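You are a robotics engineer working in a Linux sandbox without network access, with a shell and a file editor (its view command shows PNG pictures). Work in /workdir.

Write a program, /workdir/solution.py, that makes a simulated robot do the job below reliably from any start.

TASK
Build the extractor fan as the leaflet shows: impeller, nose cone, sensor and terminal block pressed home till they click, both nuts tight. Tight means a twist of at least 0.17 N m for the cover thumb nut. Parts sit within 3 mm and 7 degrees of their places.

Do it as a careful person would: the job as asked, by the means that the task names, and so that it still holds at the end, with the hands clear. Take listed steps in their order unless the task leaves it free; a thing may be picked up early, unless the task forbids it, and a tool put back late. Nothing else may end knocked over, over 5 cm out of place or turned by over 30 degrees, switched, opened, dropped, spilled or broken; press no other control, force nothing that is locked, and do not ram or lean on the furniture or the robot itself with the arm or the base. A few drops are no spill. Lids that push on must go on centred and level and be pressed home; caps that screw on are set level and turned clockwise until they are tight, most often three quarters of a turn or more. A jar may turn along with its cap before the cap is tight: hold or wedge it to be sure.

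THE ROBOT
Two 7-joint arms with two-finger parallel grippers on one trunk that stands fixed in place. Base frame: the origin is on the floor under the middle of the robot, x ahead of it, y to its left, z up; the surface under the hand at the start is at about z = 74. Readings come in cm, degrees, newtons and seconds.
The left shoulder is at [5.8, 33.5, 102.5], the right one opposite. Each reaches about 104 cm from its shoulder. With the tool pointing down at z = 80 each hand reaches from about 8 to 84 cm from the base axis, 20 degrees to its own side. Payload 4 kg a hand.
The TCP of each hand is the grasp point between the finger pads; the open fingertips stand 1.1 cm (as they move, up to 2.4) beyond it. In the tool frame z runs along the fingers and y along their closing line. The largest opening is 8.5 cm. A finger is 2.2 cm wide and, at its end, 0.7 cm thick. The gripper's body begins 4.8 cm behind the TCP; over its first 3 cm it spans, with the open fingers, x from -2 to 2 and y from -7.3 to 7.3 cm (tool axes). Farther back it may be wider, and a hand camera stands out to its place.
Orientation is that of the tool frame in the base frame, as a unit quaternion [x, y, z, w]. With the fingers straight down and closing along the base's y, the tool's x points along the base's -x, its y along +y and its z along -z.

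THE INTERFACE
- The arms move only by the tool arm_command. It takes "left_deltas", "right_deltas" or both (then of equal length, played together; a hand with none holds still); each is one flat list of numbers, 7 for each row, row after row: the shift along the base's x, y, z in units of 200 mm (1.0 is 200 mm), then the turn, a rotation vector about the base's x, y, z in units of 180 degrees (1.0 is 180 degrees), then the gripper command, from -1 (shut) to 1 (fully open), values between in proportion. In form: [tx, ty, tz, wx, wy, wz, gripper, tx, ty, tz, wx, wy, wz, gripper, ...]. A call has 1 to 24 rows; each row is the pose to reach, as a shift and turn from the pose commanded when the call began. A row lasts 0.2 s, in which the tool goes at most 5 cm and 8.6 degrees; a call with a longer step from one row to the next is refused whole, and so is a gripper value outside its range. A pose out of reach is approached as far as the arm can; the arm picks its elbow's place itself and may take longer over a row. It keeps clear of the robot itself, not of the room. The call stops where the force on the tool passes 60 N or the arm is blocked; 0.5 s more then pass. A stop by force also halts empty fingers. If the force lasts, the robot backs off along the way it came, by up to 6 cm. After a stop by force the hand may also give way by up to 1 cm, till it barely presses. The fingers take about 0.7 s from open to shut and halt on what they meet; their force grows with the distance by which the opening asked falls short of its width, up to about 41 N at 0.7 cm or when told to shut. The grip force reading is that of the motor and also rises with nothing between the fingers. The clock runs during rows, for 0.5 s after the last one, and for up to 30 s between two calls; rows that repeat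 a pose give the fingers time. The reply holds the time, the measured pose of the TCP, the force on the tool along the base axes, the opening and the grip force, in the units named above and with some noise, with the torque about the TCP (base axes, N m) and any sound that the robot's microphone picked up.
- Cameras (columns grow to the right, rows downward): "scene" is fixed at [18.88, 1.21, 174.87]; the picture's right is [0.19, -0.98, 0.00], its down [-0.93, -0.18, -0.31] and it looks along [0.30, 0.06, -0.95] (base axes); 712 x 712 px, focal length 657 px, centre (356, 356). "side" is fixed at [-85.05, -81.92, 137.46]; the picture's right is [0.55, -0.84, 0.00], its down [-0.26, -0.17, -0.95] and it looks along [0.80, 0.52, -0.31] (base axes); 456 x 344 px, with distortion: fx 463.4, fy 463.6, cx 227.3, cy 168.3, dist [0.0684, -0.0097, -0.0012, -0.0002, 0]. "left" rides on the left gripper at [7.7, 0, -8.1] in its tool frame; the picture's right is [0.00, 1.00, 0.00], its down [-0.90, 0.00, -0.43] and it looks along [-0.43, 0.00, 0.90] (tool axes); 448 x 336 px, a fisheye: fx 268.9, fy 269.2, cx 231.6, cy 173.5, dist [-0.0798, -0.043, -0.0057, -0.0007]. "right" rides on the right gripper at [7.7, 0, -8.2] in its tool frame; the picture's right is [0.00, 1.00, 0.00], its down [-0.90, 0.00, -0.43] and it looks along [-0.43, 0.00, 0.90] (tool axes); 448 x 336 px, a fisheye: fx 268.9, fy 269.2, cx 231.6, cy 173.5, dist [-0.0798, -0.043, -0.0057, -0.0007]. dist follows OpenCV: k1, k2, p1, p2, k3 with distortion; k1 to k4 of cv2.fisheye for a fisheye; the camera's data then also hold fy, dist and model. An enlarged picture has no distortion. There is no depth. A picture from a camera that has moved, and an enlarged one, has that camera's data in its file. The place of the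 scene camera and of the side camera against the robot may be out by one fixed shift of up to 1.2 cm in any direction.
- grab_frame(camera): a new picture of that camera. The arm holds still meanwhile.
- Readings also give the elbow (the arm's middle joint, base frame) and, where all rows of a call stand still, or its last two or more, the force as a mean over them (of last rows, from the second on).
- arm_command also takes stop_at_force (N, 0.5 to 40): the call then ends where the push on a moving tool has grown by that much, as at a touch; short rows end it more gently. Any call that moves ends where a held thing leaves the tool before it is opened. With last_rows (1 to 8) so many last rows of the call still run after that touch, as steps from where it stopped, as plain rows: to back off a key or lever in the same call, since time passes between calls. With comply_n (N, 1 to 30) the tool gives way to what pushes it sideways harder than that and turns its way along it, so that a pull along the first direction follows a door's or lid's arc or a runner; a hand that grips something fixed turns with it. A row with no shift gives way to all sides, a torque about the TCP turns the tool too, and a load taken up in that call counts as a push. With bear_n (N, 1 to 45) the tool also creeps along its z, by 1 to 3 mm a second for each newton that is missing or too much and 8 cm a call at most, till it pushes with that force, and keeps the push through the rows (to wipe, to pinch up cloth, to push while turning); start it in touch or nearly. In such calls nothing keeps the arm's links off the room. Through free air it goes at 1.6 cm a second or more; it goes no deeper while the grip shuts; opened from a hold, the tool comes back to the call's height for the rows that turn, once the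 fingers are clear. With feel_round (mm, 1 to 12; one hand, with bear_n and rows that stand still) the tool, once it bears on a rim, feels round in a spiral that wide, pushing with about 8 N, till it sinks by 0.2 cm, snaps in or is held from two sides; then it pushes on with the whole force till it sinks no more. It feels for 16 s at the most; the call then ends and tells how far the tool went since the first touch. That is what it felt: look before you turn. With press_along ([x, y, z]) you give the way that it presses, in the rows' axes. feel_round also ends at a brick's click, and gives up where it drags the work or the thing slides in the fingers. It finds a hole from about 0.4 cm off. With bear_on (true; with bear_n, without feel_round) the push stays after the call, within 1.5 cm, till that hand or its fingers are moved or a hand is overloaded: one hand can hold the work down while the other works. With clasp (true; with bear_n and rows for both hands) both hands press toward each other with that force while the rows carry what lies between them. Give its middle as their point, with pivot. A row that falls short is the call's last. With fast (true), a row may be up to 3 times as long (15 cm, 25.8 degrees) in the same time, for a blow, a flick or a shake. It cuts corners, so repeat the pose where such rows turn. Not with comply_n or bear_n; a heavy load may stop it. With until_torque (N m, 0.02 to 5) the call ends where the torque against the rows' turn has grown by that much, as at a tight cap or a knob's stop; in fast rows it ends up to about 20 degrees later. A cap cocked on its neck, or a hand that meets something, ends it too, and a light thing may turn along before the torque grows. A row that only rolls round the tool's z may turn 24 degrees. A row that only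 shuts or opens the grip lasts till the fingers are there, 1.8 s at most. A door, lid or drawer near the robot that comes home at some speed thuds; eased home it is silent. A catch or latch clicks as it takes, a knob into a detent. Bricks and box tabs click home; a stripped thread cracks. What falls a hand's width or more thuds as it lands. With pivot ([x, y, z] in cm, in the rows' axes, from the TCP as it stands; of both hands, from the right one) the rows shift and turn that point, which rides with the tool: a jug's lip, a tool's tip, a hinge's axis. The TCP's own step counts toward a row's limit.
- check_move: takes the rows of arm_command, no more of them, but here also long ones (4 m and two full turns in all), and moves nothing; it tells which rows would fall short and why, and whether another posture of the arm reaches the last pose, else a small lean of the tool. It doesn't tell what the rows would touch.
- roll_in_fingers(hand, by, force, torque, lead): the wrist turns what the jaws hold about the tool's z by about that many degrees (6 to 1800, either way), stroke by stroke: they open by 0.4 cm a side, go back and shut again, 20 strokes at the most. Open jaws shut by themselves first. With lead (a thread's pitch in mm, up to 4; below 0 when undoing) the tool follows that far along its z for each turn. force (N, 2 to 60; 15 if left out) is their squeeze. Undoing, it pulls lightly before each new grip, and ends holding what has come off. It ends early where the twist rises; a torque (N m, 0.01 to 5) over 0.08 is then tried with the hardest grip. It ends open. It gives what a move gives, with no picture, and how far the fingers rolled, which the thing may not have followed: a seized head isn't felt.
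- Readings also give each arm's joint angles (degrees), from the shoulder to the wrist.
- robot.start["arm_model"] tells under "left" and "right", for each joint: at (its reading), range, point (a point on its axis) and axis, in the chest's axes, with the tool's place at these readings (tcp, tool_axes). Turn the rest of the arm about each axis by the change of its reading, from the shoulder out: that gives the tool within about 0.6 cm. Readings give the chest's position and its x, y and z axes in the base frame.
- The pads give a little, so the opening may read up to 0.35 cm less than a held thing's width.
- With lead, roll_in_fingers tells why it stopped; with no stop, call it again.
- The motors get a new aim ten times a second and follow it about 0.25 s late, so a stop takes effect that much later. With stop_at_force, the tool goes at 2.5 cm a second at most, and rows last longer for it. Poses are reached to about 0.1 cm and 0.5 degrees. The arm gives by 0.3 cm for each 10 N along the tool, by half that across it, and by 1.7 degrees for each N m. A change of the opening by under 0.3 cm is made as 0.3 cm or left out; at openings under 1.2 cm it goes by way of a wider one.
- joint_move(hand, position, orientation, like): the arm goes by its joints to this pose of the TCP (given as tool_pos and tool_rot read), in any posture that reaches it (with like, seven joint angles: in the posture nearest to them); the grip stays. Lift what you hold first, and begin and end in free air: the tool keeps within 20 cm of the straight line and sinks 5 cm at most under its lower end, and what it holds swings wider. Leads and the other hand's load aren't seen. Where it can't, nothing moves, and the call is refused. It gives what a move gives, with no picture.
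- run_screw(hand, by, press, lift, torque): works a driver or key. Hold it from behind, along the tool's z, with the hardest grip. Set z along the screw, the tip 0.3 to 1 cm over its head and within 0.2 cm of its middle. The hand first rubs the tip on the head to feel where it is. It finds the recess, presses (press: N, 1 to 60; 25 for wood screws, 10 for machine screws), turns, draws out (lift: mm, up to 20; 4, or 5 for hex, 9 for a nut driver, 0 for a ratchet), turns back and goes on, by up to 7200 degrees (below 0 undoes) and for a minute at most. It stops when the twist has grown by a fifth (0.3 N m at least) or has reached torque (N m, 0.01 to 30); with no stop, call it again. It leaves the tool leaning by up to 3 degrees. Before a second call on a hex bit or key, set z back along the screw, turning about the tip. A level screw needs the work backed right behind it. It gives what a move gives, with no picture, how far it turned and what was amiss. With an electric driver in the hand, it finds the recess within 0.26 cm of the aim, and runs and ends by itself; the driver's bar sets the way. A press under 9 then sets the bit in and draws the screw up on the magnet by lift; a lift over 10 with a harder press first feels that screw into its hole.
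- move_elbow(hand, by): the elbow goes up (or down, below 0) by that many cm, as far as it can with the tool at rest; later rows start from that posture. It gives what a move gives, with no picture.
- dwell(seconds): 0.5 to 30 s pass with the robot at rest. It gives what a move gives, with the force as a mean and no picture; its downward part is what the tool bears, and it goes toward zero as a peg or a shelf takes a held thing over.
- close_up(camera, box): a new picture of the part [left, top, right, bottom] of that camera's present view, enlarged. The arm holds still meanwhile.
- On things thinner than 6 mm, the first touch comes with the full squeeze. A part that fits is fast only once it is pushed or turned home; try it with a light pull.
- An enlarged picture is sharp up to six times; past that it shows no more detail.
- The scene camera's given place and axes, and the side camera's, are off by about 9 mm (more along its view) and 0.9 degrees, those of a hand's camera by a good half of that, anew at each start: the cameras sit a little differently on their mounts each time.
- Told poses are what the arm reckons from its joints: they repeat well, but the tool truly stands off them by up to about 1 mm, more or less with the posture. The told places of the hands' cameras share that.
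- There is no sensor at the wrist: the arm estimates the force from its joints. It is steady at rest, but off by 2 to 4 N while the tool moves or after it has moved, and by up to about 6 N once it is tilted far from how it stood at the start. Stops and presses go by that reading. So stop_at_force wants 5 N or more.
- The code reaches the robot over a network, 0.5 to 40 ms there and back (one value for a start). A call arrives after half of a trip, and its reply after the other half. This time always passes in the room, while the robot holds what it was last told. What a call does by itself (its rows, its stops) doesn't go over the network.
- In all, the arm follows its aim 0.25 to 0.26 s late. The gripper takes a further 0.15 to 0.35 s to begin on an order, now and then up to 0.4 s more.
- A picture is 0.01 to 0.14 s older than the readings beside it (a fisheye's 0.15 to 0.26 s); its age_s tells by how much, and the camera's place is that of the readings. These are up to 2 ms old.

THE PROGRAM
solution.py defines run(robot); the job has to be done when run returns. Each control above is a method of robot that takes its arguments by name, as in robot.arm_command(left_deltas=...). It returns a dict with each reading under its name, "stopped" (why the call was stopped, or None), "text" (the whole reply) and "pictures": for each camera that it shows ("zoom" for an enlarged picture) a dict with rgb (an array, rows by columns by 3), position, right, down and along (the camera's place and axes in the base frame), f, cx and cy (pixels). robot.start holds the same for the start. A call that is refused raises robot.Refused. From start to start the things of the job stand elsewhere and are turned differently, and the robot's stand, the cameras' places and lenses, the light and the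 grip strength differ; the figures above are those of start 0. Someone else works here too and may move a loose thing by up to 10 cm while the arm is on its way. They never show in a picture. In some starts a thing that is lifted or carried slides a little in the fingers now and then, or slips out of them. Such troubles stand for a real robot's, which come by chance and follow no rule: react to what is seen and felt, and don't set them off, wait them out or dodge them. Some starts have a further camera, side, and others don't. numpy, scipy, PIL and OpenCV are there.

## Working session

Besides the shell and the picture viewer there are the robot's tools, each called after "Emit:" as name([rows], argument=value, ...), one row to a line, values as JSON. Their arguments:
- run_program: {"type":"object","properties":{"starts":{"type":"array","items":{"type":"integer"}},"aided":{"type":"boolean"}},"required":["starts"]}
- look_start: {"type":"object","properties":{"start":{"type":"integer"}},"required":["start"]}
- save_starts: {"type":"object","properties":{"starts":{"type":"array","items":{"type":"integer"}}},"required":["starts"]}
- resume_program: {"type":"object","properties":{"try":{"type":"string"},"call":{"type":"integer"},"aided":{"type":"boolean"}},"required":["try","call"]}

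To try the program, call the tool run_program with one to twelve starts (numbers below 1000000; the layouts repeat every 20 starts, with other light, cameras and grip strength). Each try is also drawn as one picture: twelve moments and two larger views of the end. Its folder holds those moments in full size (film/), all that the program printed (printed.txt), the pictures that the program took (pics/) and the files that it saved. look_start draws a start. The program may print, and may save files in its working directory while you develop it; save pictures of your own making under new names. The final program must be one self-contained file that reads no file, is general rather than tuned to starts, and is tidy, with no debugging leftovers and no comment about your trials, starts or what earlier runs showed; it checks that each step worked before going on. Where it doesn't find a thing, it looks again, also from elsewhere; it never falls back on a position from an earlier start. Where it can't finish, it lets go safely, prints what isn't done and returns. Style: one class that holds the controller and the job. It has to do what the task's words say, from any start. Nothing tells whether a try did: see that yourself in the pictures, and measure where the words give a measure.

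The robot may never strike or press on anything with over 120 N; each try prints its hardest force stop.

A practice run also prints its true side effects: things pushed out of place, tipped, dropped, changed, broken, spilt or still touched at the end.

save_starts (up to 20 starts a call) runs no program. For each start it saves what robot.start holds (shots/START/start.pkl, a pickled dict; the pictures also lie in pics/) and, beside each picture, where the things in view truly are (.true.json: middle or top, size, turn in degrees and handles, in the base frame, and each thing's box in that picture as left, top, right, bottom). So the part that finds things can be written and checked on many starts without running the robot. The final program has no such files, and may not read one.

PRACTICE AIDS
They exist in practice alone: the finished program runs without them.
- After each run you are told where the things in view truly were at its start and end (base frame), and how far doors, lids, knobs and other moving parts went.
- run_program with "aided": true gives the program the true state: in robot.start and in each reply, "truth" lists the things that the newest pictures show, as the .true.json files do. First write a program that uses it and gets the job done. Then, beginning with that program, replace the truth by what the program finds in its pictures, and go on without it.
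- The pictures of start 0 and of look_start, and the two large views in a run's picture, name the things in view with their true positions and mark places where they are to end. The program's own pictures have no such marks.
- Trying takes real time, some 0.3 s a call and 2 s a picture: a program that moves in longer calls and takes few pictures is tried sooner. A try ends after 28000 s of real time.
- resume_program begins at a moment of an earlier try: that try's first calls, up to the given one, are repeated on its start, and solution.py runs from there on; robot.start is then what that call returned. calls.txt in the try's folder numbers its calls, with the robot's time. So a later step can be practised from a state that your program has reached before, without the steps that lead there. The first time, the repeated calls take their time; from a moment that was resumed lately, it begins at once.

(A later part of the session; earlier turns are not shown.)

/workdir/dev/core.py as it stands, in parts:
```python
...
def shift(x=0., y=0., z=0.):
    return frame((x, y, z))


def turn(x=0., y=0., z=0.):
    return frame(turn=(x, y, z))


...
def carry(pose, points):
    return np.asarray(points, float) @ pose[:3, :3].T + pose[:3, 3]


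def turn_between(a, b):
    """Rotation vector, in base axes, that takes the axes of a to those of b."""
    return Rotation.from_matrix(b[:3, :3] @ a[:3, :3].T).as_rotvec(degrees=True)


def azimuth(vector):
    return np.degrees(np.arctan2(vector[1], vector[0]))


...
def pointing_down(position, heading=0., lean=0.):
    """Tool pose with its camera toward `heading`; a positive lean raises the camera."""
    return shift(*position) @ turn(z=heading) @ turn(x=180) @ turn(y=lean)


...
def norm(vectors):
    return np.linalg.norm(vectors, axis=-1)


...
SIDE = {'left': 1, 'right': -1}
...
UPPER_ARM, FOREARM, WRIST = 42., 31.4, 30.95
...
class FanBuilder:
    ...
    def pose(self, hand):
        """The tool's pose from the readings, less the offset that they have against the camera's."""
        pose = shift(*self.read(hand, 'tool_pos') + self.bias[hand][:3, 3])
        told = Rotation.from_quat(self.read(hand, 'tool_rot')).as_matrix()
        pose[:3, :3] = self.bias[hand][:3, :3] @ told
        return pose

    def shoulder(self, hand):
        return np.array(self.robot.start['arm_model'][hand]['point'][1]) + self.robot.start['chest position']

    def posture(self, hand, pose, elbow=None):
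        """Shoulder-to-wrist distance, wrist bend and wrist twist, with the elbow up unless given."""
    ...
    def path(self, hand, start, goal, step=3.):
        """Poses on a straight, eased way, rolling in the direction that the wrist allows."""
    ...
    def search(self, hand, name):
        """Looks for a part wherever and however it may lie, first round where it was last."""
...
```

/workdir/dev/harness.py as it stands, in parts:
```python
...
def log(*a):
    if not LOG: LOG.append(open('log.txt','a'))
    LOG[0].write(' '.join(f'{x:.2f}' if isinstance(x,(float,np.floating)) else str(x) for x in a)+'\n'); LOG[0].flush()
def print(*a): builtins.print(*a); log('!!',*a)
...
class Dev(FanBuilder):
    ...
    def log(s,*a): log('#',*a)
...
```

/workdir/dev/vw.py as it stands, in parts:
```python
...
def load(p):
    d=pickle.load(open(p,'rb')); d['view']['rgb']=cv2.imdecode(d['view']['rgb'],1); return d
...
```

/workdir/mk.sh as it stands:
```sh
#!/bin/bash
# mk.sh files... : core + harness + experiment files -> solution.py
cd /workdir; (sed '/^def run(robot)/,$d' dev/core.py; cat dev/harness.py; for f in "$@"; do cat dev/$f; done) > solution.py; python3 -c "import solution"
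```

```bash
cd /workdir && grep -E '^(24[4-9]|250|251|26[58]|271|272|273|274|290|30[4-9]|31[0-9]|32[0-2]) ' runs/022_start4/log.txt | cut -c1-330; python3 - <<'E'
import pickle
s=pickle.load(open('/workdir/shots/4/start.pkl','rb'))
for k,v in s['arm_model']['left'].items(): print(k,v)
E
```

```text
244 arm_command {'left_deltas': 1} t=396.7 pos=[49.69, 41.99, 77.13] F=[-0.1, 1.5, 1.6] T=[0.03, 0.11, -0.08] w=3.0 g=35.7 q=[-55.5, 48.9, -34.7, 117.1, -16.9, 14.4, -83.8]
245 dwell {'seconds': 0.5}
246 close_up {'camera': 'left', 'box': [172, 155, 292, 276]}
247 arm_command {'left_deltas': 3} t=399.0 pos=[49.76, 41.98, 79.17] F=[-0.1, 0.7, -1.6] T=[-0.44, -0.07, -0.04] w=3.0 g=36.0 q=[-56.2, 46.2, -35.8, 116.7, -15.2, 17.2, -87.0]
248 arm_command {'left_deltas': 20} t=403.9 pos=[48.2, 38.99, 84.43] F=[0.2, 0.9, -3.4] T=[-0.39, -0.19, -0.04] w=3.0 g=36.4 q=[-77.6, 53.9, -59.8, 131.0, -70.4, -1.5, -121.8]
249 arm_command {'left_deltas': 20} t=407.2 pos=[47.0, 36.65, 84.41] F=[-0.3, 1.3, -0.2] T=[-0.26, 0.05, 0.12] w=3.0 g=35.9 q=[-77.6, 126.2, -121.5, 141.9, -69.2, -81.9, -175.1]
250 arm_command {'left_deltas': 16} t=411.0 pos=[48.68, 39.83, 83.72] F=[2.3, -1.6, 0.6] T=[0.11, 0.55, 0.14] w=3.0 g=36.2 q=[-79.5, 96.4, -104.1, 126.9, -87.1, -65.0, -72.2]
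251 arm_command {'left_deltas': 15} t=414.6 pos=[49.74, 41.99, 78.61] F=[0.4, 0.7, 0.5] T=[-0.15, 0.27, 0.14] w=3.0 g=35.5 q=[-74.0, 97.3, -100.7, 116.6, -90.9, -72.7, 5.6]
265 arm_command {'left_deltas': 12} t=450.2 pos=[52.28, 44.01, 82.25] F=[-0.7, 0.7, 1.8] T=[-0.07, -0.11, 0.0] w=8.53 g=0.2 q=[-52.4, 71.4, -84.7, 96.7, -108.0, -83.0, 82.3]
268 arm_command {'left_deltas': 15} t=455.1 pos=[53.15, 39.4, 82.38] F=[-0.1, 2.1, 0.6] T=[-0.25, 0.08, -0.03] w=8.53 g=0.0 q=[-46.8, 78.2, -93.3, 96.9, -102.0, -91.6, 164.3]
271 arm_command {'left_deltas': 11} t=460.2 pos=[50.77, 39.88, 82.38] F=[1.4, 1.6, -0.1] T=[-0.27, 0.5, 0.08] w=8.53 g=0.1 q=[-43.5, 96.6, -116.8, 101.8, -88.6, -117.3, 175.3]
272 arm_command {'left_deltas': 1} t=460.9 pos=[50.77, 39.89, 82.4] F=[1.1, 1.6, 0.0] T=[-0.26, 0.46, 0.09] w=8.53 g=0.0 q=[-43.5, 96.5, -116.7, 101.7, -88.6, -117.3, 175.3]
273 arm_command {'left_deltas': 4} t=462.3 pos=[50.73, 39.88, 86.43] F=[-0.5, 1.3, -1.4] T=[-0.12, 0.08, 0.02] w=8.53 g=0.0 q=[-44.4, 89.3, -115.4, 99.5, -95.1, -114.8, 175.2]
274 arm_command {'left_deltas': 18} t=466.5 pos=[36.17, 8.62, 107.3] F=[0.2, 1.5, -0.1] T=[-0.33, 0.35, 0.14] w=8.53 g=0.1 q=[-13.6, 36.5, -101.8, 98.0, -130.4, -90.7, 89.4]
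290 arm_command {'left_deltas': 2} t=500.2 pos=[52.56, 38.82, 82.38] F=[1.3, 1.1, -1.1] T=[-0.26, 0.27, 0.14] w=8.53 g=0.0 q=[-46.5, 77.5, -92.8, 98.1, -102.6, -91.1, 175.2]
304 arm_command {'left_deltas': 3} t=518.8 pos=[49.69, 41.92, 79.21] F=[-0.7, 1.0, -3.0] T=[-0.46, -0.03, 0.03] w=3.0 g=35.9 q=[-75.0, 74.7, -79.1, 116.3, -105.7, -44.1, 12.6]
305 arm_command {'left_deltas': 20} t=523.5 pos=[48.2, 38.96, 84.36] F=[0.3, 2.5, -0.2] T=[-0.41, 0.17, -0.29] w=3.0 g=35.9 q=[-76.6, 52.6, -57.6, 131.0, -121.6, 1.0, -71.2]
306 arm_command {'left_deltas': 20} t=528.1 pos=[46.75, 35.97, 78.35] F=[0.7, 1.2, 1.0] T=[-0.15, 0.22, 0.12] w=3.0 g=35.8 q=[-77.3, 77.1, -44.6, 141.7, -148.4, 33.7, -113.3]
307 arm_command {'left_deltas': 12, 'stop_at_force': 6} t=530.9 pos=[46.7, 35.96, 77.16] F=[0.1, 1.1, 0.6] T=[-0.33, 0.17, 0.27] w=3.0 g=35.9 q=[-77.2, 79.4, -43.2, 141.0, -146.9, 34.4, -112.4] || stopped in row 11 (left hand): the force on the tool changed by as much as was asked; the commanded pose now lies on the row's line, 
308 arm_command {'left_deltas': 1} t=532.0 pos=[46.71, 35.97, 77.17] F=[1.1, 0.9, -0.7] T=[-0.47, 0.02, 0.09] w=4.4 g=0.1 q=[-76.7, 78.8, -43.2, 141.1, -147.6, 34.5, -112.6]
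309 arm_command {'left_deltas': 3} t=533.2 pos=[46.76, 35.97, 80.14] F=[1.5, 2.0, -3.5] T=[-0.62, -0.04, -0.1] w=4.4 g=0.0 q=[-77.3, 73.5, -46.5, 142.7, -149.6, 32.7, -115.7]
310 arm_command {'left_deltas': 13} t=536.3 pos=[51.15, 35.43, 83.25] F=[-0.6, 0.8, -1.3] T=[-0.3, 0.01, 0.12] w=8.53 g=0.0 q=[-18.3, 32.5, -15.7, 110.1, -174.9, -31.2, -175.7]
311 arm_command {'left_deltas': 1} t=537.1 pos=[51.12, 35.44, 83.23] F=[-0.5, 0.7, -1.2] T=[-0.28, 0.03, 0.12] w=8.53 g=0.1 q=[-18.3, 32.5, -15.7, 110.2, -174.9, -31.1, -175.7]
312 arm_command {'left_deltas': 4} t=539.1 pos=[51.19, 35.46, 87.23] F=[-0.1, 2.2, -2.4] T=[-0.48, 0.01, 0.08] w=8.48 g=0.0 q=[-19.0, 28.2, -16.7, 107.6, -175.9, -37.8, -175.2]
313 arm_command {'left_deltas': 16} t=540.7 pos=[51.15, 35.57, 87.24] F=[-0.6, 2.7, -1.8] T=[-0.55, -0.1, 0.02] w=8.53 g=0.0 q=[-19.2, 28.1, -16.7, 107.7, -175.9, -37.8, -175.0]
314 arm_command {'left_deltas': 1} t=541.4 pos=[51.16, 35.57, 87.24] F=[-0.5, 2.6, -1.6] T=[-0.53, -0.07, 0.02] w=8.53 g=0.1 q=[-19.1, 28.1, -16.7, 107.7, -175.9, -37.8, -175.0]
315 arm_command {'left_deltas': 4} t=543.5 pos=[51.18, 35.56, 91.15] F=[1.4, 1.2, -0.4] T=[-0.33, 0.18, -0.1] w=8.48 g=0.0 q=[-22.9, 25.0, -21.4, 104.5, -175.1, -44.5, -175.7]
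316 arm_command {'left_deltas': 16} t=545.1 pos=[51.04, 35.64, 91.25] F=[0.7, 1.2, 0.7] T=[-0.27, 0.23, 0.02] w=8.53 g=0.1 q=[-23.1, 24.8, -21.5, 104.7, -175.2, -44.5, -175.5]
317 arm_command {'left_deltas': 1} t=545.8 pos=[51.05, 35.63, 91.26] F=[0.7, 1.1, 0.6] T=[-0.26, 0.22, 0.02] w=8.53 g=0.1 q=[-23.1, 24.8, -21.5, 104.7, -175.2, -44.5, -175.6]
318 arm_command {'left_deltas': 4} t=547.9 pos=[51.13, 35.65, 95.24] F=[1.3, 0.6, -2.0] T=[-0.21, 0.2, 0.01] w=8.53 g=0.1 q=[-25.7, 22.0, -24.8, 100.7, -175.4, -51.5, -175.4]
319 arm_command {'left_deltas': 15} t=549.4 pos=[51.09, 35.74, 95.33] F=[-0.2, -0.3, -0.3] T=[0.05, 0.0, 0.09] w=8.53 g=0.0 q=[-25.9, 21.9, -24.8, 100.6, -175.5, -51.7, -175.2]
320 arm_command {'left_deltas': 1} t=550.2 pos=[51.07, 35.68, 95.3] F=[1.2, 1.7, -0.7] T=[-0.27, 0.19, -0.04] w=8.48 g=0.1 q=[-25.8, 21.9, -24.8, 100.8, -175.5, -51.5, -175.3]
321 arm_command {'left_deltas': 4} t=552.2 pos=[50.97, 35.79, 99.25] F=[-0.1, 1.1, -0.2] T=[-0.05, -0.02, -0.04] w=8.53 g=0.0 q=[-28.6, 19.7, -28.2, 96.3, -175.6, -58.5, -174.9]
322 arm_command {'left_deltas': 7} t=555.0 pos=[38.01, 41.89, 106.05] F=[-1.0, 1.6, -1.1] T=[-0.07, -0.1, -0.1] w=8.53 g=0.1 q=[-56.1, 6.7, -44.5, 98.8, -175.6, -76.6, -169.2]
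at [-57.81, 32.9, -91.46, 92.72, 32.94, 88.49, 145.03]
range [[-175.0, 175.0], [-126.0, 126.0], [-175.0, 175.0], [2.0, 145.0], [-175.0, 175.0], [-117.0, 117.0], [-175.0, 175.0]]
point [[6.0, 33.0, -12.84], [5.55, 33.29, 0.0], [11.09, 43.3, 17.66], [16.88, 52.52, 35.68], [33.67, 40.16, 35.48], [42.35, 34.09, 35.2], [42.35, 34.08, 18.46]]
axis [[0.0, 0.0, -1.0], [-0.8463, 0.5327, 0.0], [0.2893, 0.4596, 0.8397], [0.4687, 0.6968, -0.5429], [0.8199, -0.5719, -0.026], [0.5721, 0.8202, 0.0007], [0.0007, 0.0004, -1.0]]
slides [False, False, False, False, False, False, False]
tcp [42.36, 34.08, 4.25]
tool_axes [[-1.0, -0.0013, -0.0007], [-0.0013, 1.0, 0.0004], [0.0007, 0.0004, -1.0]]
```

```bash
cd /workdir && ls runs/022_start4 | head -30; sed -n 1,5p runs/022_start4/calls.txt; grep -n -E '^ *(248|249|271|310|313)\b' runs/022_start4/calls.txt | cut -c1-600
```

```text
calls.txt
d0006.jpg
d0030.jpg
d0034.jpg
d0058.jpg
d0062.jpg
d0067.jpg
d0072.jpg
d0073.jpg
d0080.jpg
d0084.jpg
d0089.jpg
d0094.jpg
d0095.jpg
d0107.jpg
d0112.jpg
d0117.jpg
d0118.jpg
d0129.jpg
d0134.jpg
d0140.jpg
d0141.jpg
d0148.jpg
d0152.jpg
d0155.jpg
d0160.jpg
d0165.jpg
d0166.jpg
d0173.jpg
d0177.jpg
1 3.6 s arm_command
2 6.9 s arm_command
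3 10.4 s arm_command
4 13.8 s arm_command
5 14.8 s dwell
248:248 403.9 s arm_command
249:249 407.2 s arm_command
271:271 460.2 s arm_command
310:310 536.3 s arm_command
313:313 540.7 s arm_command
```

```bash
cd /workdir && cat > dev/kin.py <<'E'
import sys,pickle,re; sys.path[:0]=['/workdir/dev']
from core import *
def fk(start,hand,q):
    m=start['arm_model'][hand]; T=np.eye(4); pts=[]; axes=[]
    for a,p,ax,x in zip(m['at'],m['point'],m['axis'],q):
        pts.append(carry(T,p)); axes.append(T[:3,:3]@ax); T=T@shift(*p)@turn(*np.array(ax)/norm(ax)*(x-a))@shift(*-np.array(p))
    t=shift(*m['tcp']); t[:3,:3]=Rotation.from_matrix(np.array(m['tool_axes']).T).as_matrix(); C=shift(*start['chest position'])
    return C@T@t,carry(C,pts),np.array(axes)
if __name__=='__main__':
    run,S=sys.argv[1],int(sys.argv[2]); st=pickle.load(open(f'/workdir/shots/{S%20}/start.pkl','rb')); b=FanBuilder(Record(start=st)); last=None
    for l in open(f'/workdir/runs/{run}_start{S}/log.txt'):
        m=re.search(r'q=(\[[^]]*\])',l)
        if not m: continue
        h='left' if 'left' in l[:60] else 'right'; q=np.array(eval(m[1]))
        if last is not None and np.abs(q-last).max()<12: continue
        last=q; T,P,A=fk(st,h,q); w=T[:3,3]-WRIST*T[:3,2]; s=b.shoulder(h); d=(w-s)/norm(w-s); e=P[3]-s; up=np.cross(d,np.cross((0,0,1),d)); up/=norm(up); sd=np.cross(up,d)*SIDE[h]
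        print(l.split()[0],h[0],q.round().astype(int),'swivel %.0f'%np.degrees(np.arctan2(e@sd,e@up)),'canon',np.round(b.posture(h,T)),'tilt %.0f'%np.degrees(np.arccos(-T[2,2])))
E
python3 dev/kin.py 022 4 | head -70; python3 - <<'E'
import sys,pickle; sys.path[:0]=['/workdir/dev']
from core import *
for S in range(20):
    st=pickle.load(open(f'/workdir/shots/{S}/start.pkl','rb')); b=FanBuilder(Record(start=st))
    print(S,[(np.round(st[h+'_joint angles']).astype(int).tolist(),int(b.posture(h,b.pose(h))[2])) for h in SIDE], st['chest position'][2])
E
```

```text
1 l [-63  14 -67  96  13  79  80] swivel 18 canon [ 49.  80. -77.] tilt 0
2 l [-58   7 -47  99   5  76  10] swivel 7 canon [48. 79.  3.] tilt 0
3 r [38 22 -4 79  6 74 42] swivel 2 canon [57. 76. 34.] tilt 7
4 r [ 58  22  14  77   5  72 -46] swivel -6 canon [ 58.  75. -58.] tilt 14
7 r [ 55  34  10  71  -5  75 -46] swivel -5 canon [ 60.  76. -57.] tilt 0
10 r [ 81  33  23 101  16  37 -75] swivel -12 canon [ 48.  45. -97.] tilt 25
13 r [ 40  42 -16  80  12  59  22] swivel 12 canon [57. 59. 23.] tilt 0
16 r [ 59  55   8  47   2  91 -55] swivel -5 canon [ 68.  93. -61.] tilt 15
19 r [ 51  41   3  80  -2  59 -48] swivel -1 canon [ 57.  60. -58.] tilt 0
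22 r [ 35  30  -5  98 -13  44 -31] swivel 4 canon [ 49.  43. -42.] tilt 15
25 r [  63   42   25   80  -19   61 -115] swivel -16 canon [  57.   60. -138.] tilt 0
28 r [ 49  -2  19 106   8  64 -33] swivel 1 canon [ 46.  68. -49.] tilt 14
31 r [ 25   3  44 101  -2  76  19] swivel -4 canon [48. 79. -3.] tilt 0
32 l [-12  12 -70  98  24  72 -64] swivel 17 canon [49. 71. 61.] tilt 14
35 l [ -5  33 -62  93  31  72 -63] swivel 35 canon [51. 67. 45.] tilt 0
38 l [  23   22  -35  126   61   37 -105] swivel 15 canon [ 35.  34. 101.] tilt 25
41 l [  14   32  -29  104   20   49 -132] swivel 17 canon [ 46.  49. 128.] tilt 0
44 l [-26  37 -65 112  30  46 -51] swivel 37 canon [42. 41. 22.] tilt 15
47 l [  2  39 -50 103  36  55 -67] swivel 32 canon [46. 49. 48.] tilt 0
50 l [ 21  44 -45  85  37  79 -73] swivel 32 canon [55. 72. 58.] tilt 15
53 l [ -6  50 -70 103  51  66   0] swivel 50 canon [ 46.  49. -32.] tilt 0
56 l [ -95   23 -113  108   27   69  -25] swivel 33 canon [44. 66. 17.] tilt 14
60 l [-38  50 -73 126  62  56  10] swivel 51 canon [ 35.  32. -46.] tilt 0
70 l [ -6  55 -69 105  58  64   6] swivel 53 canon [ 45.  43. -42.] tilt 0
82 l [-58  52 -75 131  67  56  29] swivel 53 canon [ 31.  27. -66.] tilt 0
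92 l [ -6  57 -73 105  60  68  33] swivel 56 canon [ 45.  43. -71.] tilt 0
105 l [-43  56 -65 112  63  58  30] swivel 50 canon [ 41.  35. -63.] tilt 0
115 l [ -6  56 -71 105  59  66  32] swivel 55 canon [ 45.  43. -69.] tilt 0
127 l [-33  56 -68 103  59  64  31] swivel 53 canon [ 46.  43. -63.] tilt 0
137 l [-18  49 -71 100  50  69  22] swivel 50 canon [ 48.  52. -52.] tilt 0
138 l [  5  54 -65  95  54  67   7] swivel 50 canon [ 50.  49. -39.] tilt 0
150 l [-26  50 -46  87  40  60 -30] swivel 35 canon [54. 54. 14.] tilt 0
163 l [-14  44 -66 118  52  54  -4] swivel 43 canon [ 39.  38. -28.] tilt 0
175 l [-26  44 -45 103  40  50 -39] swivel 31 canon [46. 44. 22.] tilt 0
178 l [-37  55 -64 111  61  57  32] swivel 49 canon [ 42.  36. -64.] tilt 0
187 l [-42  54 -70 130  70  54  45] swivel 51 canon [ 32.  25. -80.] tilt 0
191 l [-32  39 -55 123  47  44 -24] swivel 33 canon [36. 34.  2.] tilt 0
194 l [-14  56 -46  99  39  77 -20] swivel 38 canon [48. 68.  2.] tilt 30
203 l [-51  65 -71  93  34  75  36] swivel 61 canon [ 51.  67. -74.] tilt 29
204 l [-66  98 -85  78  36  75  89] swivel 91 canon [  57.   77. -145.] tilt 60
208 l [-29  47 -44  92  38  56 -31] swivel 33 canon [52. 50. 15.] tilt 0
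211 l [-38  56 -63  99  56  63  47] swivel 50 canon [ 48.  45. -75.] tilt 0
221 l [-14  48 -65 110  52  58  17] swivel 45 canon [ 43.  42. -48.] tilt 0
235 l [-29  31 -48 120  34  43 -31] swivel 25 canon [38. 39. 19.] tilt 0
236 l [-35  29 -26 122  23  33 -70] swivel 13 canon [37. 34. 73.] tilt 0
239 l [-58  45 -35 117 -17  19 -85] swivel 25 canon [39. 25. 60.] tilt 30
248 l [ -78   54  -60  131  -70   -2 -122] swivel 45 canon [ 31.  31. 105.] tilt 45
249 l [ -78  126 -122  142  -69  -82 -175] swivel 138 canon [ 26.  50. 147.] tilt 57
250 l [ -80   96 -104  127  -87  -65  -72] swivel 105 canon [34. 27. 93.] tilt 41
251 l [ -74   97 -101  117  -91  -73    6] swivel 103 canon [39. 23. 56.] tilt 30
255 l [  -9   46 -110   98 -123 -101   81] swivel 70 canon [48. 70. 60.] tilt 14
258 l [ -63   53 -128  108 -126 -100  117] swivel 87 canon [44. 66. 17.] tilt 14
262 l [ -64   56 -121   99 -120 -100  131] swivel 88 canon [48. 65.  4.] tilt 14
265 l [ -52   71  -85   97 -108  -83   82] swivel 75 canon [49. 47. 59.] tilt 0
268 l [ -47   78  -93   97 -102  -92  164] swivel 86 canon [ 49.  47. -26.] tilt 0
271 l [ -44   97 -117  102  -89 -117  175] swivel 116 canon [ 47.  44. -42.] tilt 0
274 l [ -14   36 -102   98 -130  -91   89] swivel 55 canon [49. 71. 61.] tilt 14
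277 l [ -64   52 -128  108 -126  -99  118] swivel 85 canon [44. 66. 17.] tilt 14
281 l [ -65   55 -120   99 -121  -99  132] swivel 87 canon [48. 65.  4.] tilt 14
284 l [ -52   71  -84   96 -109  -82   83] swivel 74 canon [49. 47. 58.] tilt 0
287 l [ -46   77  -92   96 -103  -91  165] swivel 84 canon [ 49.  47. -25.] tilt 0
293 l [ -63   64  -86  122 -111  -74   63] swivel 69 canon [37. 34. 74.] tilt 0
296 l [ -78   75  -81  117 -107  -46   15] swivel 74 canon [39. 25. 58.] tilt 30
305 l [ -77   53  -58  131 -122    1  -71] swivel 43 canon [ 31.  31. 105.] tilt 45
306 l [ -77   77  -45  142 -148   34 -113] swivel 49 canon [ 26.  61. 149.] tilt 60
310 l [ -18   32  -16  110 -175  -31 -176] swivel 9 canon [43. 33.  6.] tilt 9
315 l [ -23   25  -21  104 -175  -44 -176] swivel 10 canon [46. 46.  3.] tilt 9
321 l [ -29   20  -28   96 -176  -58 -175] swivel 12 canon [50. 60.  1.] tilt 9
322 l [ -56    7  -44   99 -176  -77 -169] swivel 6 canon [48. 79.  2.] tilt 0
0 [([-25, 33, -64, 86, 30, 79, 139], -153), ([11, 20, -27, 76, 9, 87, 143], 140)] 102.48
1 [([10, 28, 47, 82, -21, 79, -142], 173), ([43, 21, -4, 83, 1, 76, 133], 125)] 102.49
2 [([8, 36, -34, 69, 19, 80, 140], -144), ([-31, 32, -66, 90, 30, 77, 142], 155)] 102.48
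3 [([9, 18, -25, 84, 7, 80, 146], -141), ([-28, 30, -65, 83, 27, 84, 144], 155)] 102.48
4 [([-58, 33, -92, 93, 33, 88, 145], -165), ([19, 24, -22, 80, 9, 77, 139], 136)] 102.47
5 [([136, -45, 77, 84, 45, 104, 128], -159), ([-1, 33, -41, 72, 21, 83, 142], 147)] 102.49
6 [([-1, 13, -30, 86, 6, 83, 151], -144), ([-40, 35, -77, 93, 35, 80, 139], 158)] 102.48
7 [([122, -30, 87, 87, 30, 94, 147], -163), ([9, 23, -32, 81, 12, 79, 139], 138)] 102.49
8 [([-12, 27, -42, 85, 18, 75, 149], -152), ([-1, 19, -38, 86, 12, 80, 143], 141)] 102.48
9 [([19, 22, -20, 72, 8, 87, 142], -138), ([-40, 28, -75, 80, 27, 92, 148], 159)] 102.46
10 [([-22, 21, -42, 91, 15, 74, 158], -157), ([21, 24, -19, 76, 7, 82, 141], 137)] 102.48
11 [([-6, 14, -37, 87, 9, 82, 149], -144), ([2, 33, -37, 74, 20, 79, 142], 146)] 102.47
12 [([-5, 19, -22, 86, 7, 76, 163], -155), ([-30, 22, -72, 87, 20, 87, 138], 146)] 102.49
13 [([-50, 30, -82, 91, 30, 85, 146], -162), ([43, 18, 0, 80, 0, 82, 136], 127)] 102.48
14 [([-5, 22, -26, 83, 10, 78, 158], -153), ([-25, 33, -64, 85, 30, 80, 140], 153)] 102.48
15 [([-33, 35, -79, 80, 35, 92, 137], -156), ([8, 21, -31, 80, 11, 82, 141], 139)] 102.48
16 [([-33, 28, -63, 91, 26, 77, 147], -157), ([-8, 30, -43, 78, 20, 79, 145], 150)] 102.48
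17 [([-11, 21, -30, 91, 11, 71, 159], -155), ([2, 21, -37, 86, 13, 77, 140], 140)] 102.47
18 [([-12, 9, -35, 90, 5, 82, 157], -147), ([11, 21, -28, 78, 10, 83, 141], 139)] 102.5
19 [([-32, 26, -59, 90, 23, 77, 150], -157), ([2, 34, -38, 72, 20, 81, 142], 146)] 102.48
```

```bash
cd /workdir && cat >> dev/kin.py <<'E'
E
cat > dev/kin2.py <<'E'
import sys,pickle,re; sys.path[:0]=['/workdir/dev']
from kin import *
LO=np.array([-175,-126,-175,2,-175,-117,-175.]); HI=np.array([175,126,175,145,175,117,175.])
def track(st,h,q,goal,W=np.ones(7),lam=.01,its=3):
    for _ in range(its):
        T,P,A=fk(st,h,q); e=np.r_[(goal-T)[:3,3]/100,np.radians(turn_between(T,goal))]
        J=np.r_[np.cross(A,(T[:3,3]-P)/100).T,A.T]; w=W.copy()
        for _ in range(3):
            d=np.degrees(w*(J.T@np.linalg.solve((J*w)@J.T+lam**2*np.eye(6),e))); bad=((q+d<LO)|(q+d>HI))&(w>0)
            if not bad.any(): break
            w[bad]=0
        q=np.clip(q+d*min(1,15/np.abs(d).max()),LO,HI)
    return q
if __name__=='__main__':
    run,S=sys.argv[1],int(sys.argv[2]); st=pickle.load(open(f'/workdir/shots/{S%20}/start.pkl','rb')); b=FanBuilder(Record(start=st)); last={h:np.array(st[h+'_joint angles']) for h in SIDE}
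    for l in open(f'/workdir/runs/{run}_start{S}/log.txt'):
        m=re.search(r'q=(\[[^]]*\])',l)
        if not m: continue
        h='left' if 'left' in l[:60] else 'right'; q=np.array(eval(m[1])); q0=last[h]; last[h]=q
        if np.abs(q-q0).max()<12: continue
        a,g=fk(st,h,q0)[0],fk(st,h,q)[0]; x=q0.copy()
        for p in b.path(h,a,g,1): x=track(st,h,x,p)
        print(l.split()[0],h[0],(q-q0).round().astype(int),'miss',(x-q).round().astype(int))
E
python3 dev/kin2.py 022 4 | head -64
```

```text
1 l [ -5 -19  24   3 -20 -10 -65] miss [ 0  0 -1  0  0  0  0]
2 l [  5  -7  20   3  -8  -2 -70] miss [-2  0 -3  0  0  0 -1]
3 r [ 20  -3  18  -1  -3  -3 -97] miss [ 1  0  1  0 -1  0  0]
4 r [ 19   0  18  -2  -2  -2 -88] miss [-1  0 -1  0  0  0  0]
7 r [ -2  13  -5  -6 -10   3   0] miss [0 0 0 0 0 0 0]
10 r [ 26  -1  13  30  21 -38 -29] miss [0 0 0 0 0 0 0]
13 r [-41   9 -39 -21  -4  22  96] miss [0 0 0 0 0 0 0]
16 r [ 20  13  24 -34 -10  32 -77] miss [0 0 0 0 0 0 0]
19 r [ -8 -14  -4  33  -4 -32   7] miss [0 0 0 0 0 0 0]
22 r [-16 -11  -9  18 -11 -16  17] miss [0 0 0 0 0 0 0]
25 r [ 28  13  30 -17  -6  18 -84] miss [-1  0 -1  0  1  0 -1]
28 r [-14 -45  -6  25  27   3  82] miss [2 0 2 0 0 0 0]
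31 r [-24   6  25  -4 -11  12  52] miss [3 0 3 0 0 0 0]
32 l [ 46   5 -23  -1  19  -5 -74] miss [0 0 0 0 0 0 0]
35 l [ 7 21  8 -4  6  1  1] miss [0 0 1 0 0 0 0]
38 l [ 28 -11  27  32  31 -35 -42] miss [ -7   3 -10   0   4   4  -4]
41 l [ -9  10   6 -22 -42  12 -27] miss [-1  0 -1  0  1  0 -1]
44 l [-41   5 -37   8  10  -4  81] miss [ 1 -1  2  0 -2 -1  2]
47 l [ 28   2  15  -9   6  10 -16] miss [ 0  0 -1  0  1  0 -1]
50 l [ 20   5   6 -18   1  24  -6] miss [0 0 0 0 0 0 0]
53 l [-28   6 -25  18  14 -13  73] miss [0 0 0 0 0 0 0]
56 l [-89 -26 -44   5 -24   3 -24] miss [0 0 0 0 0 0 0]
60 l [ 57  27  40  18  35 -13  34] miss [0 0 0 0 0 0 0]
70 l [ 30   2   0 -21  -8  10   0] miss [ 0  1 -1  0  1  1 -1]
82 l [-53  -5  -8  24   6  -5  25] miss [ 0 -1  1  0 -1 -1  1]
92 l [ 50   5   0 -26  -8  13   5] miss [ 0  1 -1  0  1  1 -1]
105 l [-36   0   7   8   4 -10  -5] miss [0 0 0 0 0 0 0]
115 l [36 -1 -6 -7 -5  9  3] miss [ 0  0 -1  0  0  1  0]
127 l [-26   2   5  -2   1  -3  -1] miss [ 0 -1  1  0 -1 -1  0]
137 l [ 14  -8  -4  -3 -10   5  -9] miss [ 0  1 -1  0  1  1 -1]
138 l [ 23   5   6  -5   3  -2 -15] miss [0 0 0 0 0 0 0]
150 l [-32  -6  17  -9 -16  -4 -36] miss [0 0 0 0 0 0 0]
163 l [ 14  -4 -23  23  12   2  33] miss [0 0 0 0 0 0 0]
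175 l [-15  -2  18 -17 -16  -1 -32] miss [ 0  0 -1  0  1  0 -1]
178 l [-10  11 -18   8  22   7  70] miss [ 0 -1  1  0 -1 -1  1]
187 l [-5 -1 -6 19  9 -3 13] miss [ 0 -1  1  0  0 -1  0]
191 l [ 11 -14  17  -6 -20 -11 -72] miss [-1  1 -1  0  1  1 -1]
194 l [ 18  17   9 -24  -8  33   5] miss [0 0 0 0 0 0 0]
203 l [-36   9 -25  -9  -5   0  57] miss [0 0 0 0 0 0 0]
204 l [-14  34 -14 -15   2   0  53] miss [ 0  0 -1  0  1  0  0]
208 l [  37  -50   42   13    2  -19 -118] miss [0 0 1 0 0 0 0]
211 l [-10   9 -19   7  18   6  77] miss [ 0  0 -1  0  1  1  0]
221 l [ 24  -9  -2  11  -5  -4 -28] miss [0 0 0 0 0 0 0]
235 l [-17 -17  14   8 -19 -12 -45] miss [ 0  0 -1  0  1  0 -1]
236 l [ -6  -2  22   2 -12 -10 -39] miss [0 0 0 0 0 0 0]
239 l [-23  16 -10  -6 -40 -14 -15] miss [-1  0 -1  0  3  0 -3]
248 l [-21   8 -24  14 -55 -19 -35] miss [ 0  0  0  0  6  0 -6]
249 l [  0  72 -62  11   1 -80 -53] miss [-9 -9 13 -2 -1 15  0]
250 l [ -2 -30  17 -15 -18  17 103] miss [  5  11 -12   0   3 -16   0]
251 l [  6   1   3 -10  -4  -8  78] miss [ 0 -1  1  0 -1  1  0]
255 l [ 65 -49  -9 -18 -30 -28  76] miss [ 3  5 -4  0  3 -6 -4]
258 l [-54   8 -18  10  -3   1  36] miss [ 13  11 -10   0   5 -17 -13]
262 l [-1  3  7 -9  6  0 14] miss [ 2  2 -2  0  2 -3 -2]
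265 l [ 12  15  36  -3  12  17 -49] miss [0 0 0 0 0 0 0]
268 l [ 6  7 -9  0  6 -9 82] miss [0 0 0 0 0 0 0]
271 l [  3  18 -24   5  13 -26  11] miss [-3 -7  9  2 -6 10 -2]
274 l [ 31 -53  14  -2 -35  24 -86] miss [  5  10  -9   0   8 -12  -9]
277 l [-50  16 -26  10   4  -8  28] miss [ 5  4 -3  0  2 -6 -5]
281 l [-1  3  7 -9  6  0 14] miss [ 2  2 -2  0  2 -3 -2]
284 l [ 13  15  36  -3  12  17 -48] miss [0 0 0 0 0 0 0]
287 l [ 6  7 -8  0  6 -8 81] miss [0 0 0 0 0 0 0]
293 l [ -17  -13    6   24   -8   17 -112] miss [0 0 0 0 0 0 0]
296 l [-14  11   6  -5   4  28 -48] miss [ 0  1 -1  0  1 -1  0]
305 l [ -2 -22  21  15 -16  45 -84] miss [  1  -1   1   0  17   1 -17]
```

```bash
cd /workdir
python3 - <<'E'
import sys,pickle; sys.path[:0]=['/workdir/dev']
from kin2 import *
st=pickle.load(open('/workdir/shots/4/start.pkl','rb')); b=FanBuilder(Record(start=st))
for h in SIDE:
    q=np.array([-80,25,-70,99,25,80,0.]); g=pointing_down((38,42*SIDE[h],106))
    for i in range(30): q=track(st,h,q,g)
    T,P,A=fk(st,h,q); print(h,q.round(1),P[3].round(1))
    for H in ((-85,25,-72,100,25,82,0),(-80,25,-67,100,24,80,-5)):
        T,P,A=fk(st,h,np.array(H,float)); print('  ',T[:3,3].round(1),T[:3,2].round(2),azimuth(T[:,0]).round(),P[3].round(1))
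for S in (0,7,13): 
    st=pickle.load(open(f'/workdir/shots/{S}/start.pkl','rb')); print(st['chest position'],st['chest axes'],[fk(st,h,np.array((-85,25,-72,100,25,82,0.)))[0][:3,3].round(2) for h in SIDE])
E
cat > dev/x7.py <<'E'
def run(robot):
    H=[-85,25,-72,100,25,82,0]
    for h in ('left','right'):
        p=pointing_down((38,42*SIDE[h],106))
        try:
            r=robot.joint_move(hand=h,position=p[:3,3].tolist(),orientation=Rotation.from_matrix(p[:3,:3]).as_quat().tolist(),like=H); builtins.print(r['text'])
        except robot.Refused as e: builtins.print('REF',e)
E
./mk.sh x7.py
```

```text
left [-78.4  16.3 -78.5  98.6  16.3  78.5  -2.9] [  7.2  44.2 143. ]
   [ 32.   53.  101.5] [-0.15 -0.02 -0.99] 7.0 [  6.5  50.2 140.9]
   [ 33.2  52.4 100.4] [-0.15 -0.02 -0.99] 12.0 [  8.1  50.1 140.9]
right [-78.5  16.3 -78.5  98.6  16.3  78.5  -2.8] [  7.2 -44.2 143. ]
   [ 32.  -53.  101.5] [-0.15  0.02 -0.99] -7.0 [  6.5 -50.3 140.9]
   [ 33.2 -52.4 100.5] [-0.15  0.02 -0.99] -12.0 [  8.1 -50.1 140.9]
[-0.02, 0.0, 102.48] [[1.0, 0.0, 0.0], [0.0, 1.0, 0.0], [0.0, 0.0, 1.0]] [array([ 31.94,  52.95, 101.53]), array([ 31.93, -52.95, 101.53])]
[0.0, -0.01, 102.49] [[1.0, 0.0004, 0.0], [-0.0004, 1.0, 0.0], [0.0, 0.0, 1.0]] [array([ 31.95,  52.94, 101.55]), array([ 31.94, -52.96, 101.55])]
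[0.02, 0.02, 102.48] [[1.0, 0.0, 0.0], [0.0, 1.0, 0.0], [0.0, 0.0, 1.0]] [array([ 31.98,  52.98, 101.53]), array([ 31.96, -52.93, 101.53])]
```

Emit:
resume_program(try="022_start4", call=312)

```text
start 4: the program ran to its end; ended at 558 s after 2 calls; force stops 0; side effects: none; picture: runs/023_start4/film.png
truly, at the start (base frame, cm): fan back plate middle [41.6, 8.7, 78.1], turned -90.0 degrees; fan motor middle [38.1, 28.0, 76.3], turned 73.0 degrees; timer board middle [50.4, 28.9, 76.5], turned -87.0 degrees; capacitor middle [54.6, 34.0, 76.3], turned 126.0 degrees; fan cover middle [47.7, -23.5, 78.6], turned -107.0 degrees; impeller middle [35.3, 38.1, 75.7], turned -87.0 degrees; nose cone middle [46.4, 35.1, 75.1], turned 78.0 degrees; humidity sensor middle [47.4, 31.0, 75.0], turned -129.0 degrees; terminal block middle [50.4, 41.2, 75.0], turned -137.0 degrees; cover thumb nut middle [33.9, -29.0, 75.5], turned -129.0 degrees; cover thumb nut middle [35.9, -9.6, 75.5], turned 106.0 degrees; fan parts tray middle [42.6, 34.5, 74.7], turned -87.0 degrees; fan cover tray middle [44.3, -22.5, 74.6], turned -107.0 degrees; fan leaflet middle [73.9, 18.0, 87.3], turned -104.0 degrees
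truly, at the end (base frame, cm): fan back plate middle [41.6, 8.7, 78.1], turned -91.0 degrees; fan motor middle [41.7, 8.7, 76.4], turned 64.0 degrees; timer board middle [42.8, 2.3, 76.6], turned -91.0 degrees; capacitor middle [37.2, 15.1, 76.4], turned 43.0 degrees; fan cover middle [47.7, -23.5, 78.6], turned -107.0 degrees; impeller middle [41.7, 8.7, 78.5], turned -118.0 degrees; nose cone middle [41.7, 8.7, 80.0], turned 43.0 degrees; humidity sensor middle [42.2, 15.1, 76.2], turned 89.0 degrees; terminal block middle [48.7, 34.8, 75.9], turned 60.0 degrees; cover thumb nut middle [33.9, -29.0, 75.5], turned -129.0 degrees; cover thumb nut middle [35.9, -9.6, 75.5], turned 106.0 degrees; fan parts tray middle [42.6, 34.5, 74.7], turned -87.0 degrees; fan cover tray middle [44.3, -22.5, 74.6], turned -107.0 degrees
time: 552.2
left_tool_pos: [37.95, 41.97, 106.04]
left_tool_rot: [1.0, 0.0, 0.0, -0.001]
left_ft_force: [-1.1, -0.8, 0.2]
left_ft_torque: [0.11, -0.16, 0.0]
left_opening: 8.53
left_gripper_force: 0.1
left_joint angles: [-77.7, 15.0, -76.3, 98.6, 15.0, 78.1, -1.3]
left_elbow: [7.21, 43.31, 143.31]
right_tool_pos: [37.99, -41.93, 106.01]
right_tool_rot: [1.0, 0.001, 0.0, 0.003]
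right_ft_force: [0.5, 0.1, 0.0]
right_ft_torque: [-0.07, 0.19, 0.02]
right_opening: 8.53
right_gripper_force: 0.0
right_joint angles: [24.6, 3.3, 43.1, 101.4, -2.0, 76.1, 19.0]
right_elbow: [8.88, -32.41, 144.48]
chest position: [0.01, 0.0, 102.47]
chest axes: [[1.0, 0.0, 0.0], [0.0, 1.0, 0.0], [0.0, 0.0, 1.0]]
time: 558.2
left_tool_pos: [37.98, 41.98, 106.02]
left_tool_rot: [1.0, 0.0, 0.0, -0.001]
left_ft_force: [-0.6, 1.1, 0.0]
left_ft_torque: [-0.11, -0.01, 0.03]
left_opening: 8.53
left_gripper_force: 0.1
left_joint angles: [-77.6, 15.1, -76.3, 98.6, 15.0, 78.1, -1.4]
left_elbow: [7.21, 43.31, 143.31]
right_tool_pos: [38.01, -41.97, 106.03]
right_tool_rot: [1.0, -0.002, -0.001, 0.0]
right_ft_force: [0.3, 0.6, -0.4]
right_ft_torque: [-0.23, 0.2, 0.03]
right_opening: 8.53
right_gripper_force: 0.1
right_joint angles: [-77.6, 15.6, -76.9, 98.5, 15.5, 78.4, -2.2]
right_elbow: [7.28, -43.7, 143.21]
chest position: [0.01, 0.0, 102.47]
chest axes: [[1.0, 0.0, 0.0], [0.0, 1.0, 0.0], [0.0, 0.0, 1.0]]
```

Emit:
run_program(starts=[5,1], aided=true)

```text
start 5: the program ran to its end; ended at 18 s after 2 calls; force stops 0; side effects: none; picture: runs/024_start5/film.png
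truly, at the start (base frame, cm): fan back plate middle [42.7, 1.2, 78.1], turned -94.0 degrees; fan motor middle [35.0, 18.5, 76.3], turned -87.0 degrees; timer board middle [51.9, 19.3, 76.5], turned -87.0 degrees; capacitor middle [47.3, 32.1, 76.3], turned -87.0 degrees; fan cover middle [45.4, -25.1, 78.6], turned -64.0 degrees; impeller middle [39.9, 30.9, 75.7], turned 170.0 degrees; nose cone middle [42.4, 22.4, 75.1], turned 43.0 degrees; humidity sensor middle [54.5, 23.0, 75.0], turned -165.0 degrees; terminal block middle [55.9, 30.7, 75.0], turned -67.0 degrees; cover thumb nut middle [31.3, -27.0, 75.5], turned -64.0 degrees; cover thumb nut middle [33.1, -30.7, 75.5], turned -48.0 degrees; fan cover tray middle [42.3, -26.7, 74.6], turned -64.0 degrees; fan parts tray middle [44.1, 24.9, 74.7], turned -87.0 degrees; fan leaflet middle [77.1, 1.3, 87.3], turned -97.0 degrees
truly, at the end (base frame, cm): fan back plate middle [42.7, 1.2, 78.1], turned -94.0 degrees; fan motor middle [35.0, 18.5, 76.3], turned -87.0 degrees; timer board middle [51.9, 19.3, 76.5], turned -87.0 degrees; capacitor middle [47.3, 32.1, 76.3], turned -87.0 degrees; fan cover middle [45.4, -25.1, 78.6], turned -64.0 degrees; impeller middle [39.9, 30.9, 75.7], turned 170.0 degrees; nose cone middle [42.4, 22.4, 75.1], turned 43.0 degrees; humidity sensor middle [54.5, 23.0, 75.0], turned -165.0 degrees; terminal block middle [55.9, 30.7, 75.0], turned -67.0 degrees; cover thumb nut middle [31.3, -27.0, 75.5], turned -64.0 degrees; cover thumb nut middle [33.1, -30.7, 75.5], turned -48.0 degrees; fan cover tray middle [42.3, -26.7, 74.6], turned -64.0 degrees; fan parts tray middle [44.1, 24.9, 74.7], turned -87.0 degrees
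time: 10.2
left_tool_pos: [37.96, 41.99, 105.99]
left_tool_rot: [1.0, -0.001, 0.002, 0.001]
left_ft_force: [-2.6, 0.7, -2.4]
left_ft_torque: [-0.31, -0.49, -0.06]
left_opening: 8.51
left_gripper_force: 0.2
left_joint angles: [-78.5, 15.2, -77.2, 98.8, 15.1, 77.9, -1.3]
left_elbow: [7.07, 43.41, 143.2]
right_tool_pos: [52.45, -14.24, 103.55]
right_tool_rot: [0.0, 1.0, 0.0, 0.0]
right_ft_force: [2.2, 0.3, 0.3]
right_ft_torque: [-0.12, 0.29, 0.07]
right_opening: 8.51
right_gripper_force: 0.1
right_joint angles: [-1.0, 32.6, -41.3, 71.9, 21.0, 82.9, 141.7]
right_elbow: [28.29, -34.1, 138.2]
chest position: [-0.01, 0.02, 102.49]
chest axes: [[1.0, 0.0, 0.0], [0.0, 1.0, 0.0], [0.0, 0.0, 1.0]]
time: 18.1
left_tool_pos: [37.96, 42.0, 106.0]
left_tool_rot: [1.0, -0.002, 0.002, 0.0]
left_ft_force: [-2.7, 0.3, -2.8]
left_ft_torque: [-0.27, -0.35, 0.03]
left_opening: 8.51
left_gripper_force: 0.0
left_joint angles: [-78.5, 15.2, -77.2, 98.8, 15.1, 77.9, -1.3]
left_elbow: [7.07, 43.41, 143.2]
right_tool_pos: [38.01, -41.96, 106.03]
right_tool_rot: [1.0, 0.002, 0.001, 0.001]
right_ft_force: [2.5, 0.4, 0.6]
right_ft_torque: [-0.04, 0.46, 0.12]
right_opening: 8.51
right_gripper_force: 0.0
right_joint angles: [-77.9, 15.1, -76.6, 98.7, 15.0, 78.0, -1.2]
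right_elbow: [7.2, -43.31, 143.3]
chest position: [-0.01, 0.02, 102.49]
chest axes: [[1.0, 0.0, 0.0], [0.0, 1.0, 0.0], [0.0, 0.0, 1.0]]

start 1: the program ran to its end; ended at 15 s after 2 calls; force stops 0; side effects: none; picture: runs/024_start1/film.png
truly, at the start (base frame, cm): fan back plate middle [50.8, 11.0, 78.1], turned -95.0 degrees; fan motor middle [43.3, 33.7, 76.3], turned -25.0 degrees; timer board middle [61.0, 31.6, 76.5], turned -90.0 degrees; capacitor middle [62.5, 39.3, 76.3], turned 84.0 degrees; fan cover middle [58.5, -13.8, 78.6], turned -91.0 degrees; impeller middle [49.1, 43.3, 75.7], turned 74.0 degrees; nose cone middle [53.6, 34.5, 75.1], turned 93.0 degrees; humidity sensor middle [60.9, 35.0, 75.0], turned -171.0 degrees; terminal block middle [64.5, 45.8, 75.0], turned 81.0 degrees; cover thumb nut middle [42.9, -12.6, 75.5], turned -32.0 degrees; cover thumb nut middle [42.1, -3.7, 75.5], turned 138.0 degrees; fan parts tray middle [53.6, 37.6, 74.7], turned -90.0 degrees; fan cover tray middle [55.0, -13.7, 74.6], turned -91.0 degrees
truly, at the end (base frame, cm): fan back plate middle [50.8, 11.0, 78.1], turned -95.0 degrees; fan motor middle [43.3, 33.7, 76.3], turned -25.0 degrees; timer board middle [61.0, 31.6, 76.5], turned -90.0 degrees; capacitor middle [62.5, 39.3, 76.3], turned 84.0 degrees; fan cover middle [58.5, -13.8, 78.6], turned -91.0 degrees; impeller middle [49.1, 43.3, 75.7], turned 74.0 degrees; nose cone middle [53.6, 34.5, 75.1], turned 93.0 degrees; humidity sensor middle [60.9, 35.0, 75.0], turned -171.0 degrees; terminal block middle [64.5, 45.8, 75.0], turned 81.0 degrees; cover thumb nut middle [42.9, -12.6, 75.5], turned -32.0 degrees; cover thumb nut middle [42.1, -3.7, 75.5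], turned 138.0 degrees; fan parts tray middle [53.6, 37.6, 74.7], turned -90.0 degrees
time: 7.8
left_tool_pos: [37.98, 42.04, 105.97]
left_tool_rot: [1.0, 0.002, 0.0, 0.001]
left_ft_force: [0.9, 0.1, -0.3]
left_ft_torque: [0.16, 0.26, -0.02]
left_opening: 8.51
left_gripper_force: 0.0
left_joint angles: [-78.0, 15.6, -77.0, 98.6, 15.4, 78.3, -1.9]
left_elbow: [7.18, 43.72, 143.2]
right_tool_pos: [37.63, -0.47, 103.27]
right_tool_rot: [-0.001, 1.0, 0.0, 0.0]
right_ft_force: [-0.2, 0.0, -0.5]
right_ft_torque: [0.19, 0.08, -0.05]
right_opening: 8.51
right_gripper_force: 0.1
right_joint angles: [43.0, 20.8, -3.8, 83.3, 1.4, 75.9, 133.1]
right_elbow: [17.29, -23.18, 141.8]
chest position: [-0.0, 0.0, 102.49]
chest axes: [[1.0, 0.0, 0.0], [0.0, 1.0, 0.0], [0.0, 0.0, 1.0]]
time: 15.3
left_tool_pos: [37.99, 42.03, 105.97]
left_tool_rot: [1.0, 0.002, 0.0, 0.001]
left_ft_force: [1.0, 0.1, -0.6]
left_ft_torque: [0.2, 0.33, 0.0]
left_opening: 8.51
left_gripper_force: 0.0
left_joint angles: [-78.0, 15.6, -77.0, 98.6, 15.4, 78.3, -2.0]
left_elbow: [7.18, 43.72, 143.2]
right_tool_pos: [37.96, -41.99, 106.02]
right_tool_rot: [1.0, -0.001, 0.0, 0.0]
right_ft_force: [-0.7, -1.6, -0.9]
right_ft_torque: [0.54, -0.03, -0.29]
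right_opening: 8.51
right_gripper_force: 0.1
right_joint angles: [-78.0, 15.6, -77.2, 98.6, 15.5, 78.3, -2.0]
right_elbow: [7.2, -43.71, 143.21]
chest position: [-0.0, 0.0, 102.49]
chest axes: [[1.0, 0.0, 0.0], [0.0, 1.0, 0.0], [0.0, 0.0, 1.0]]
```

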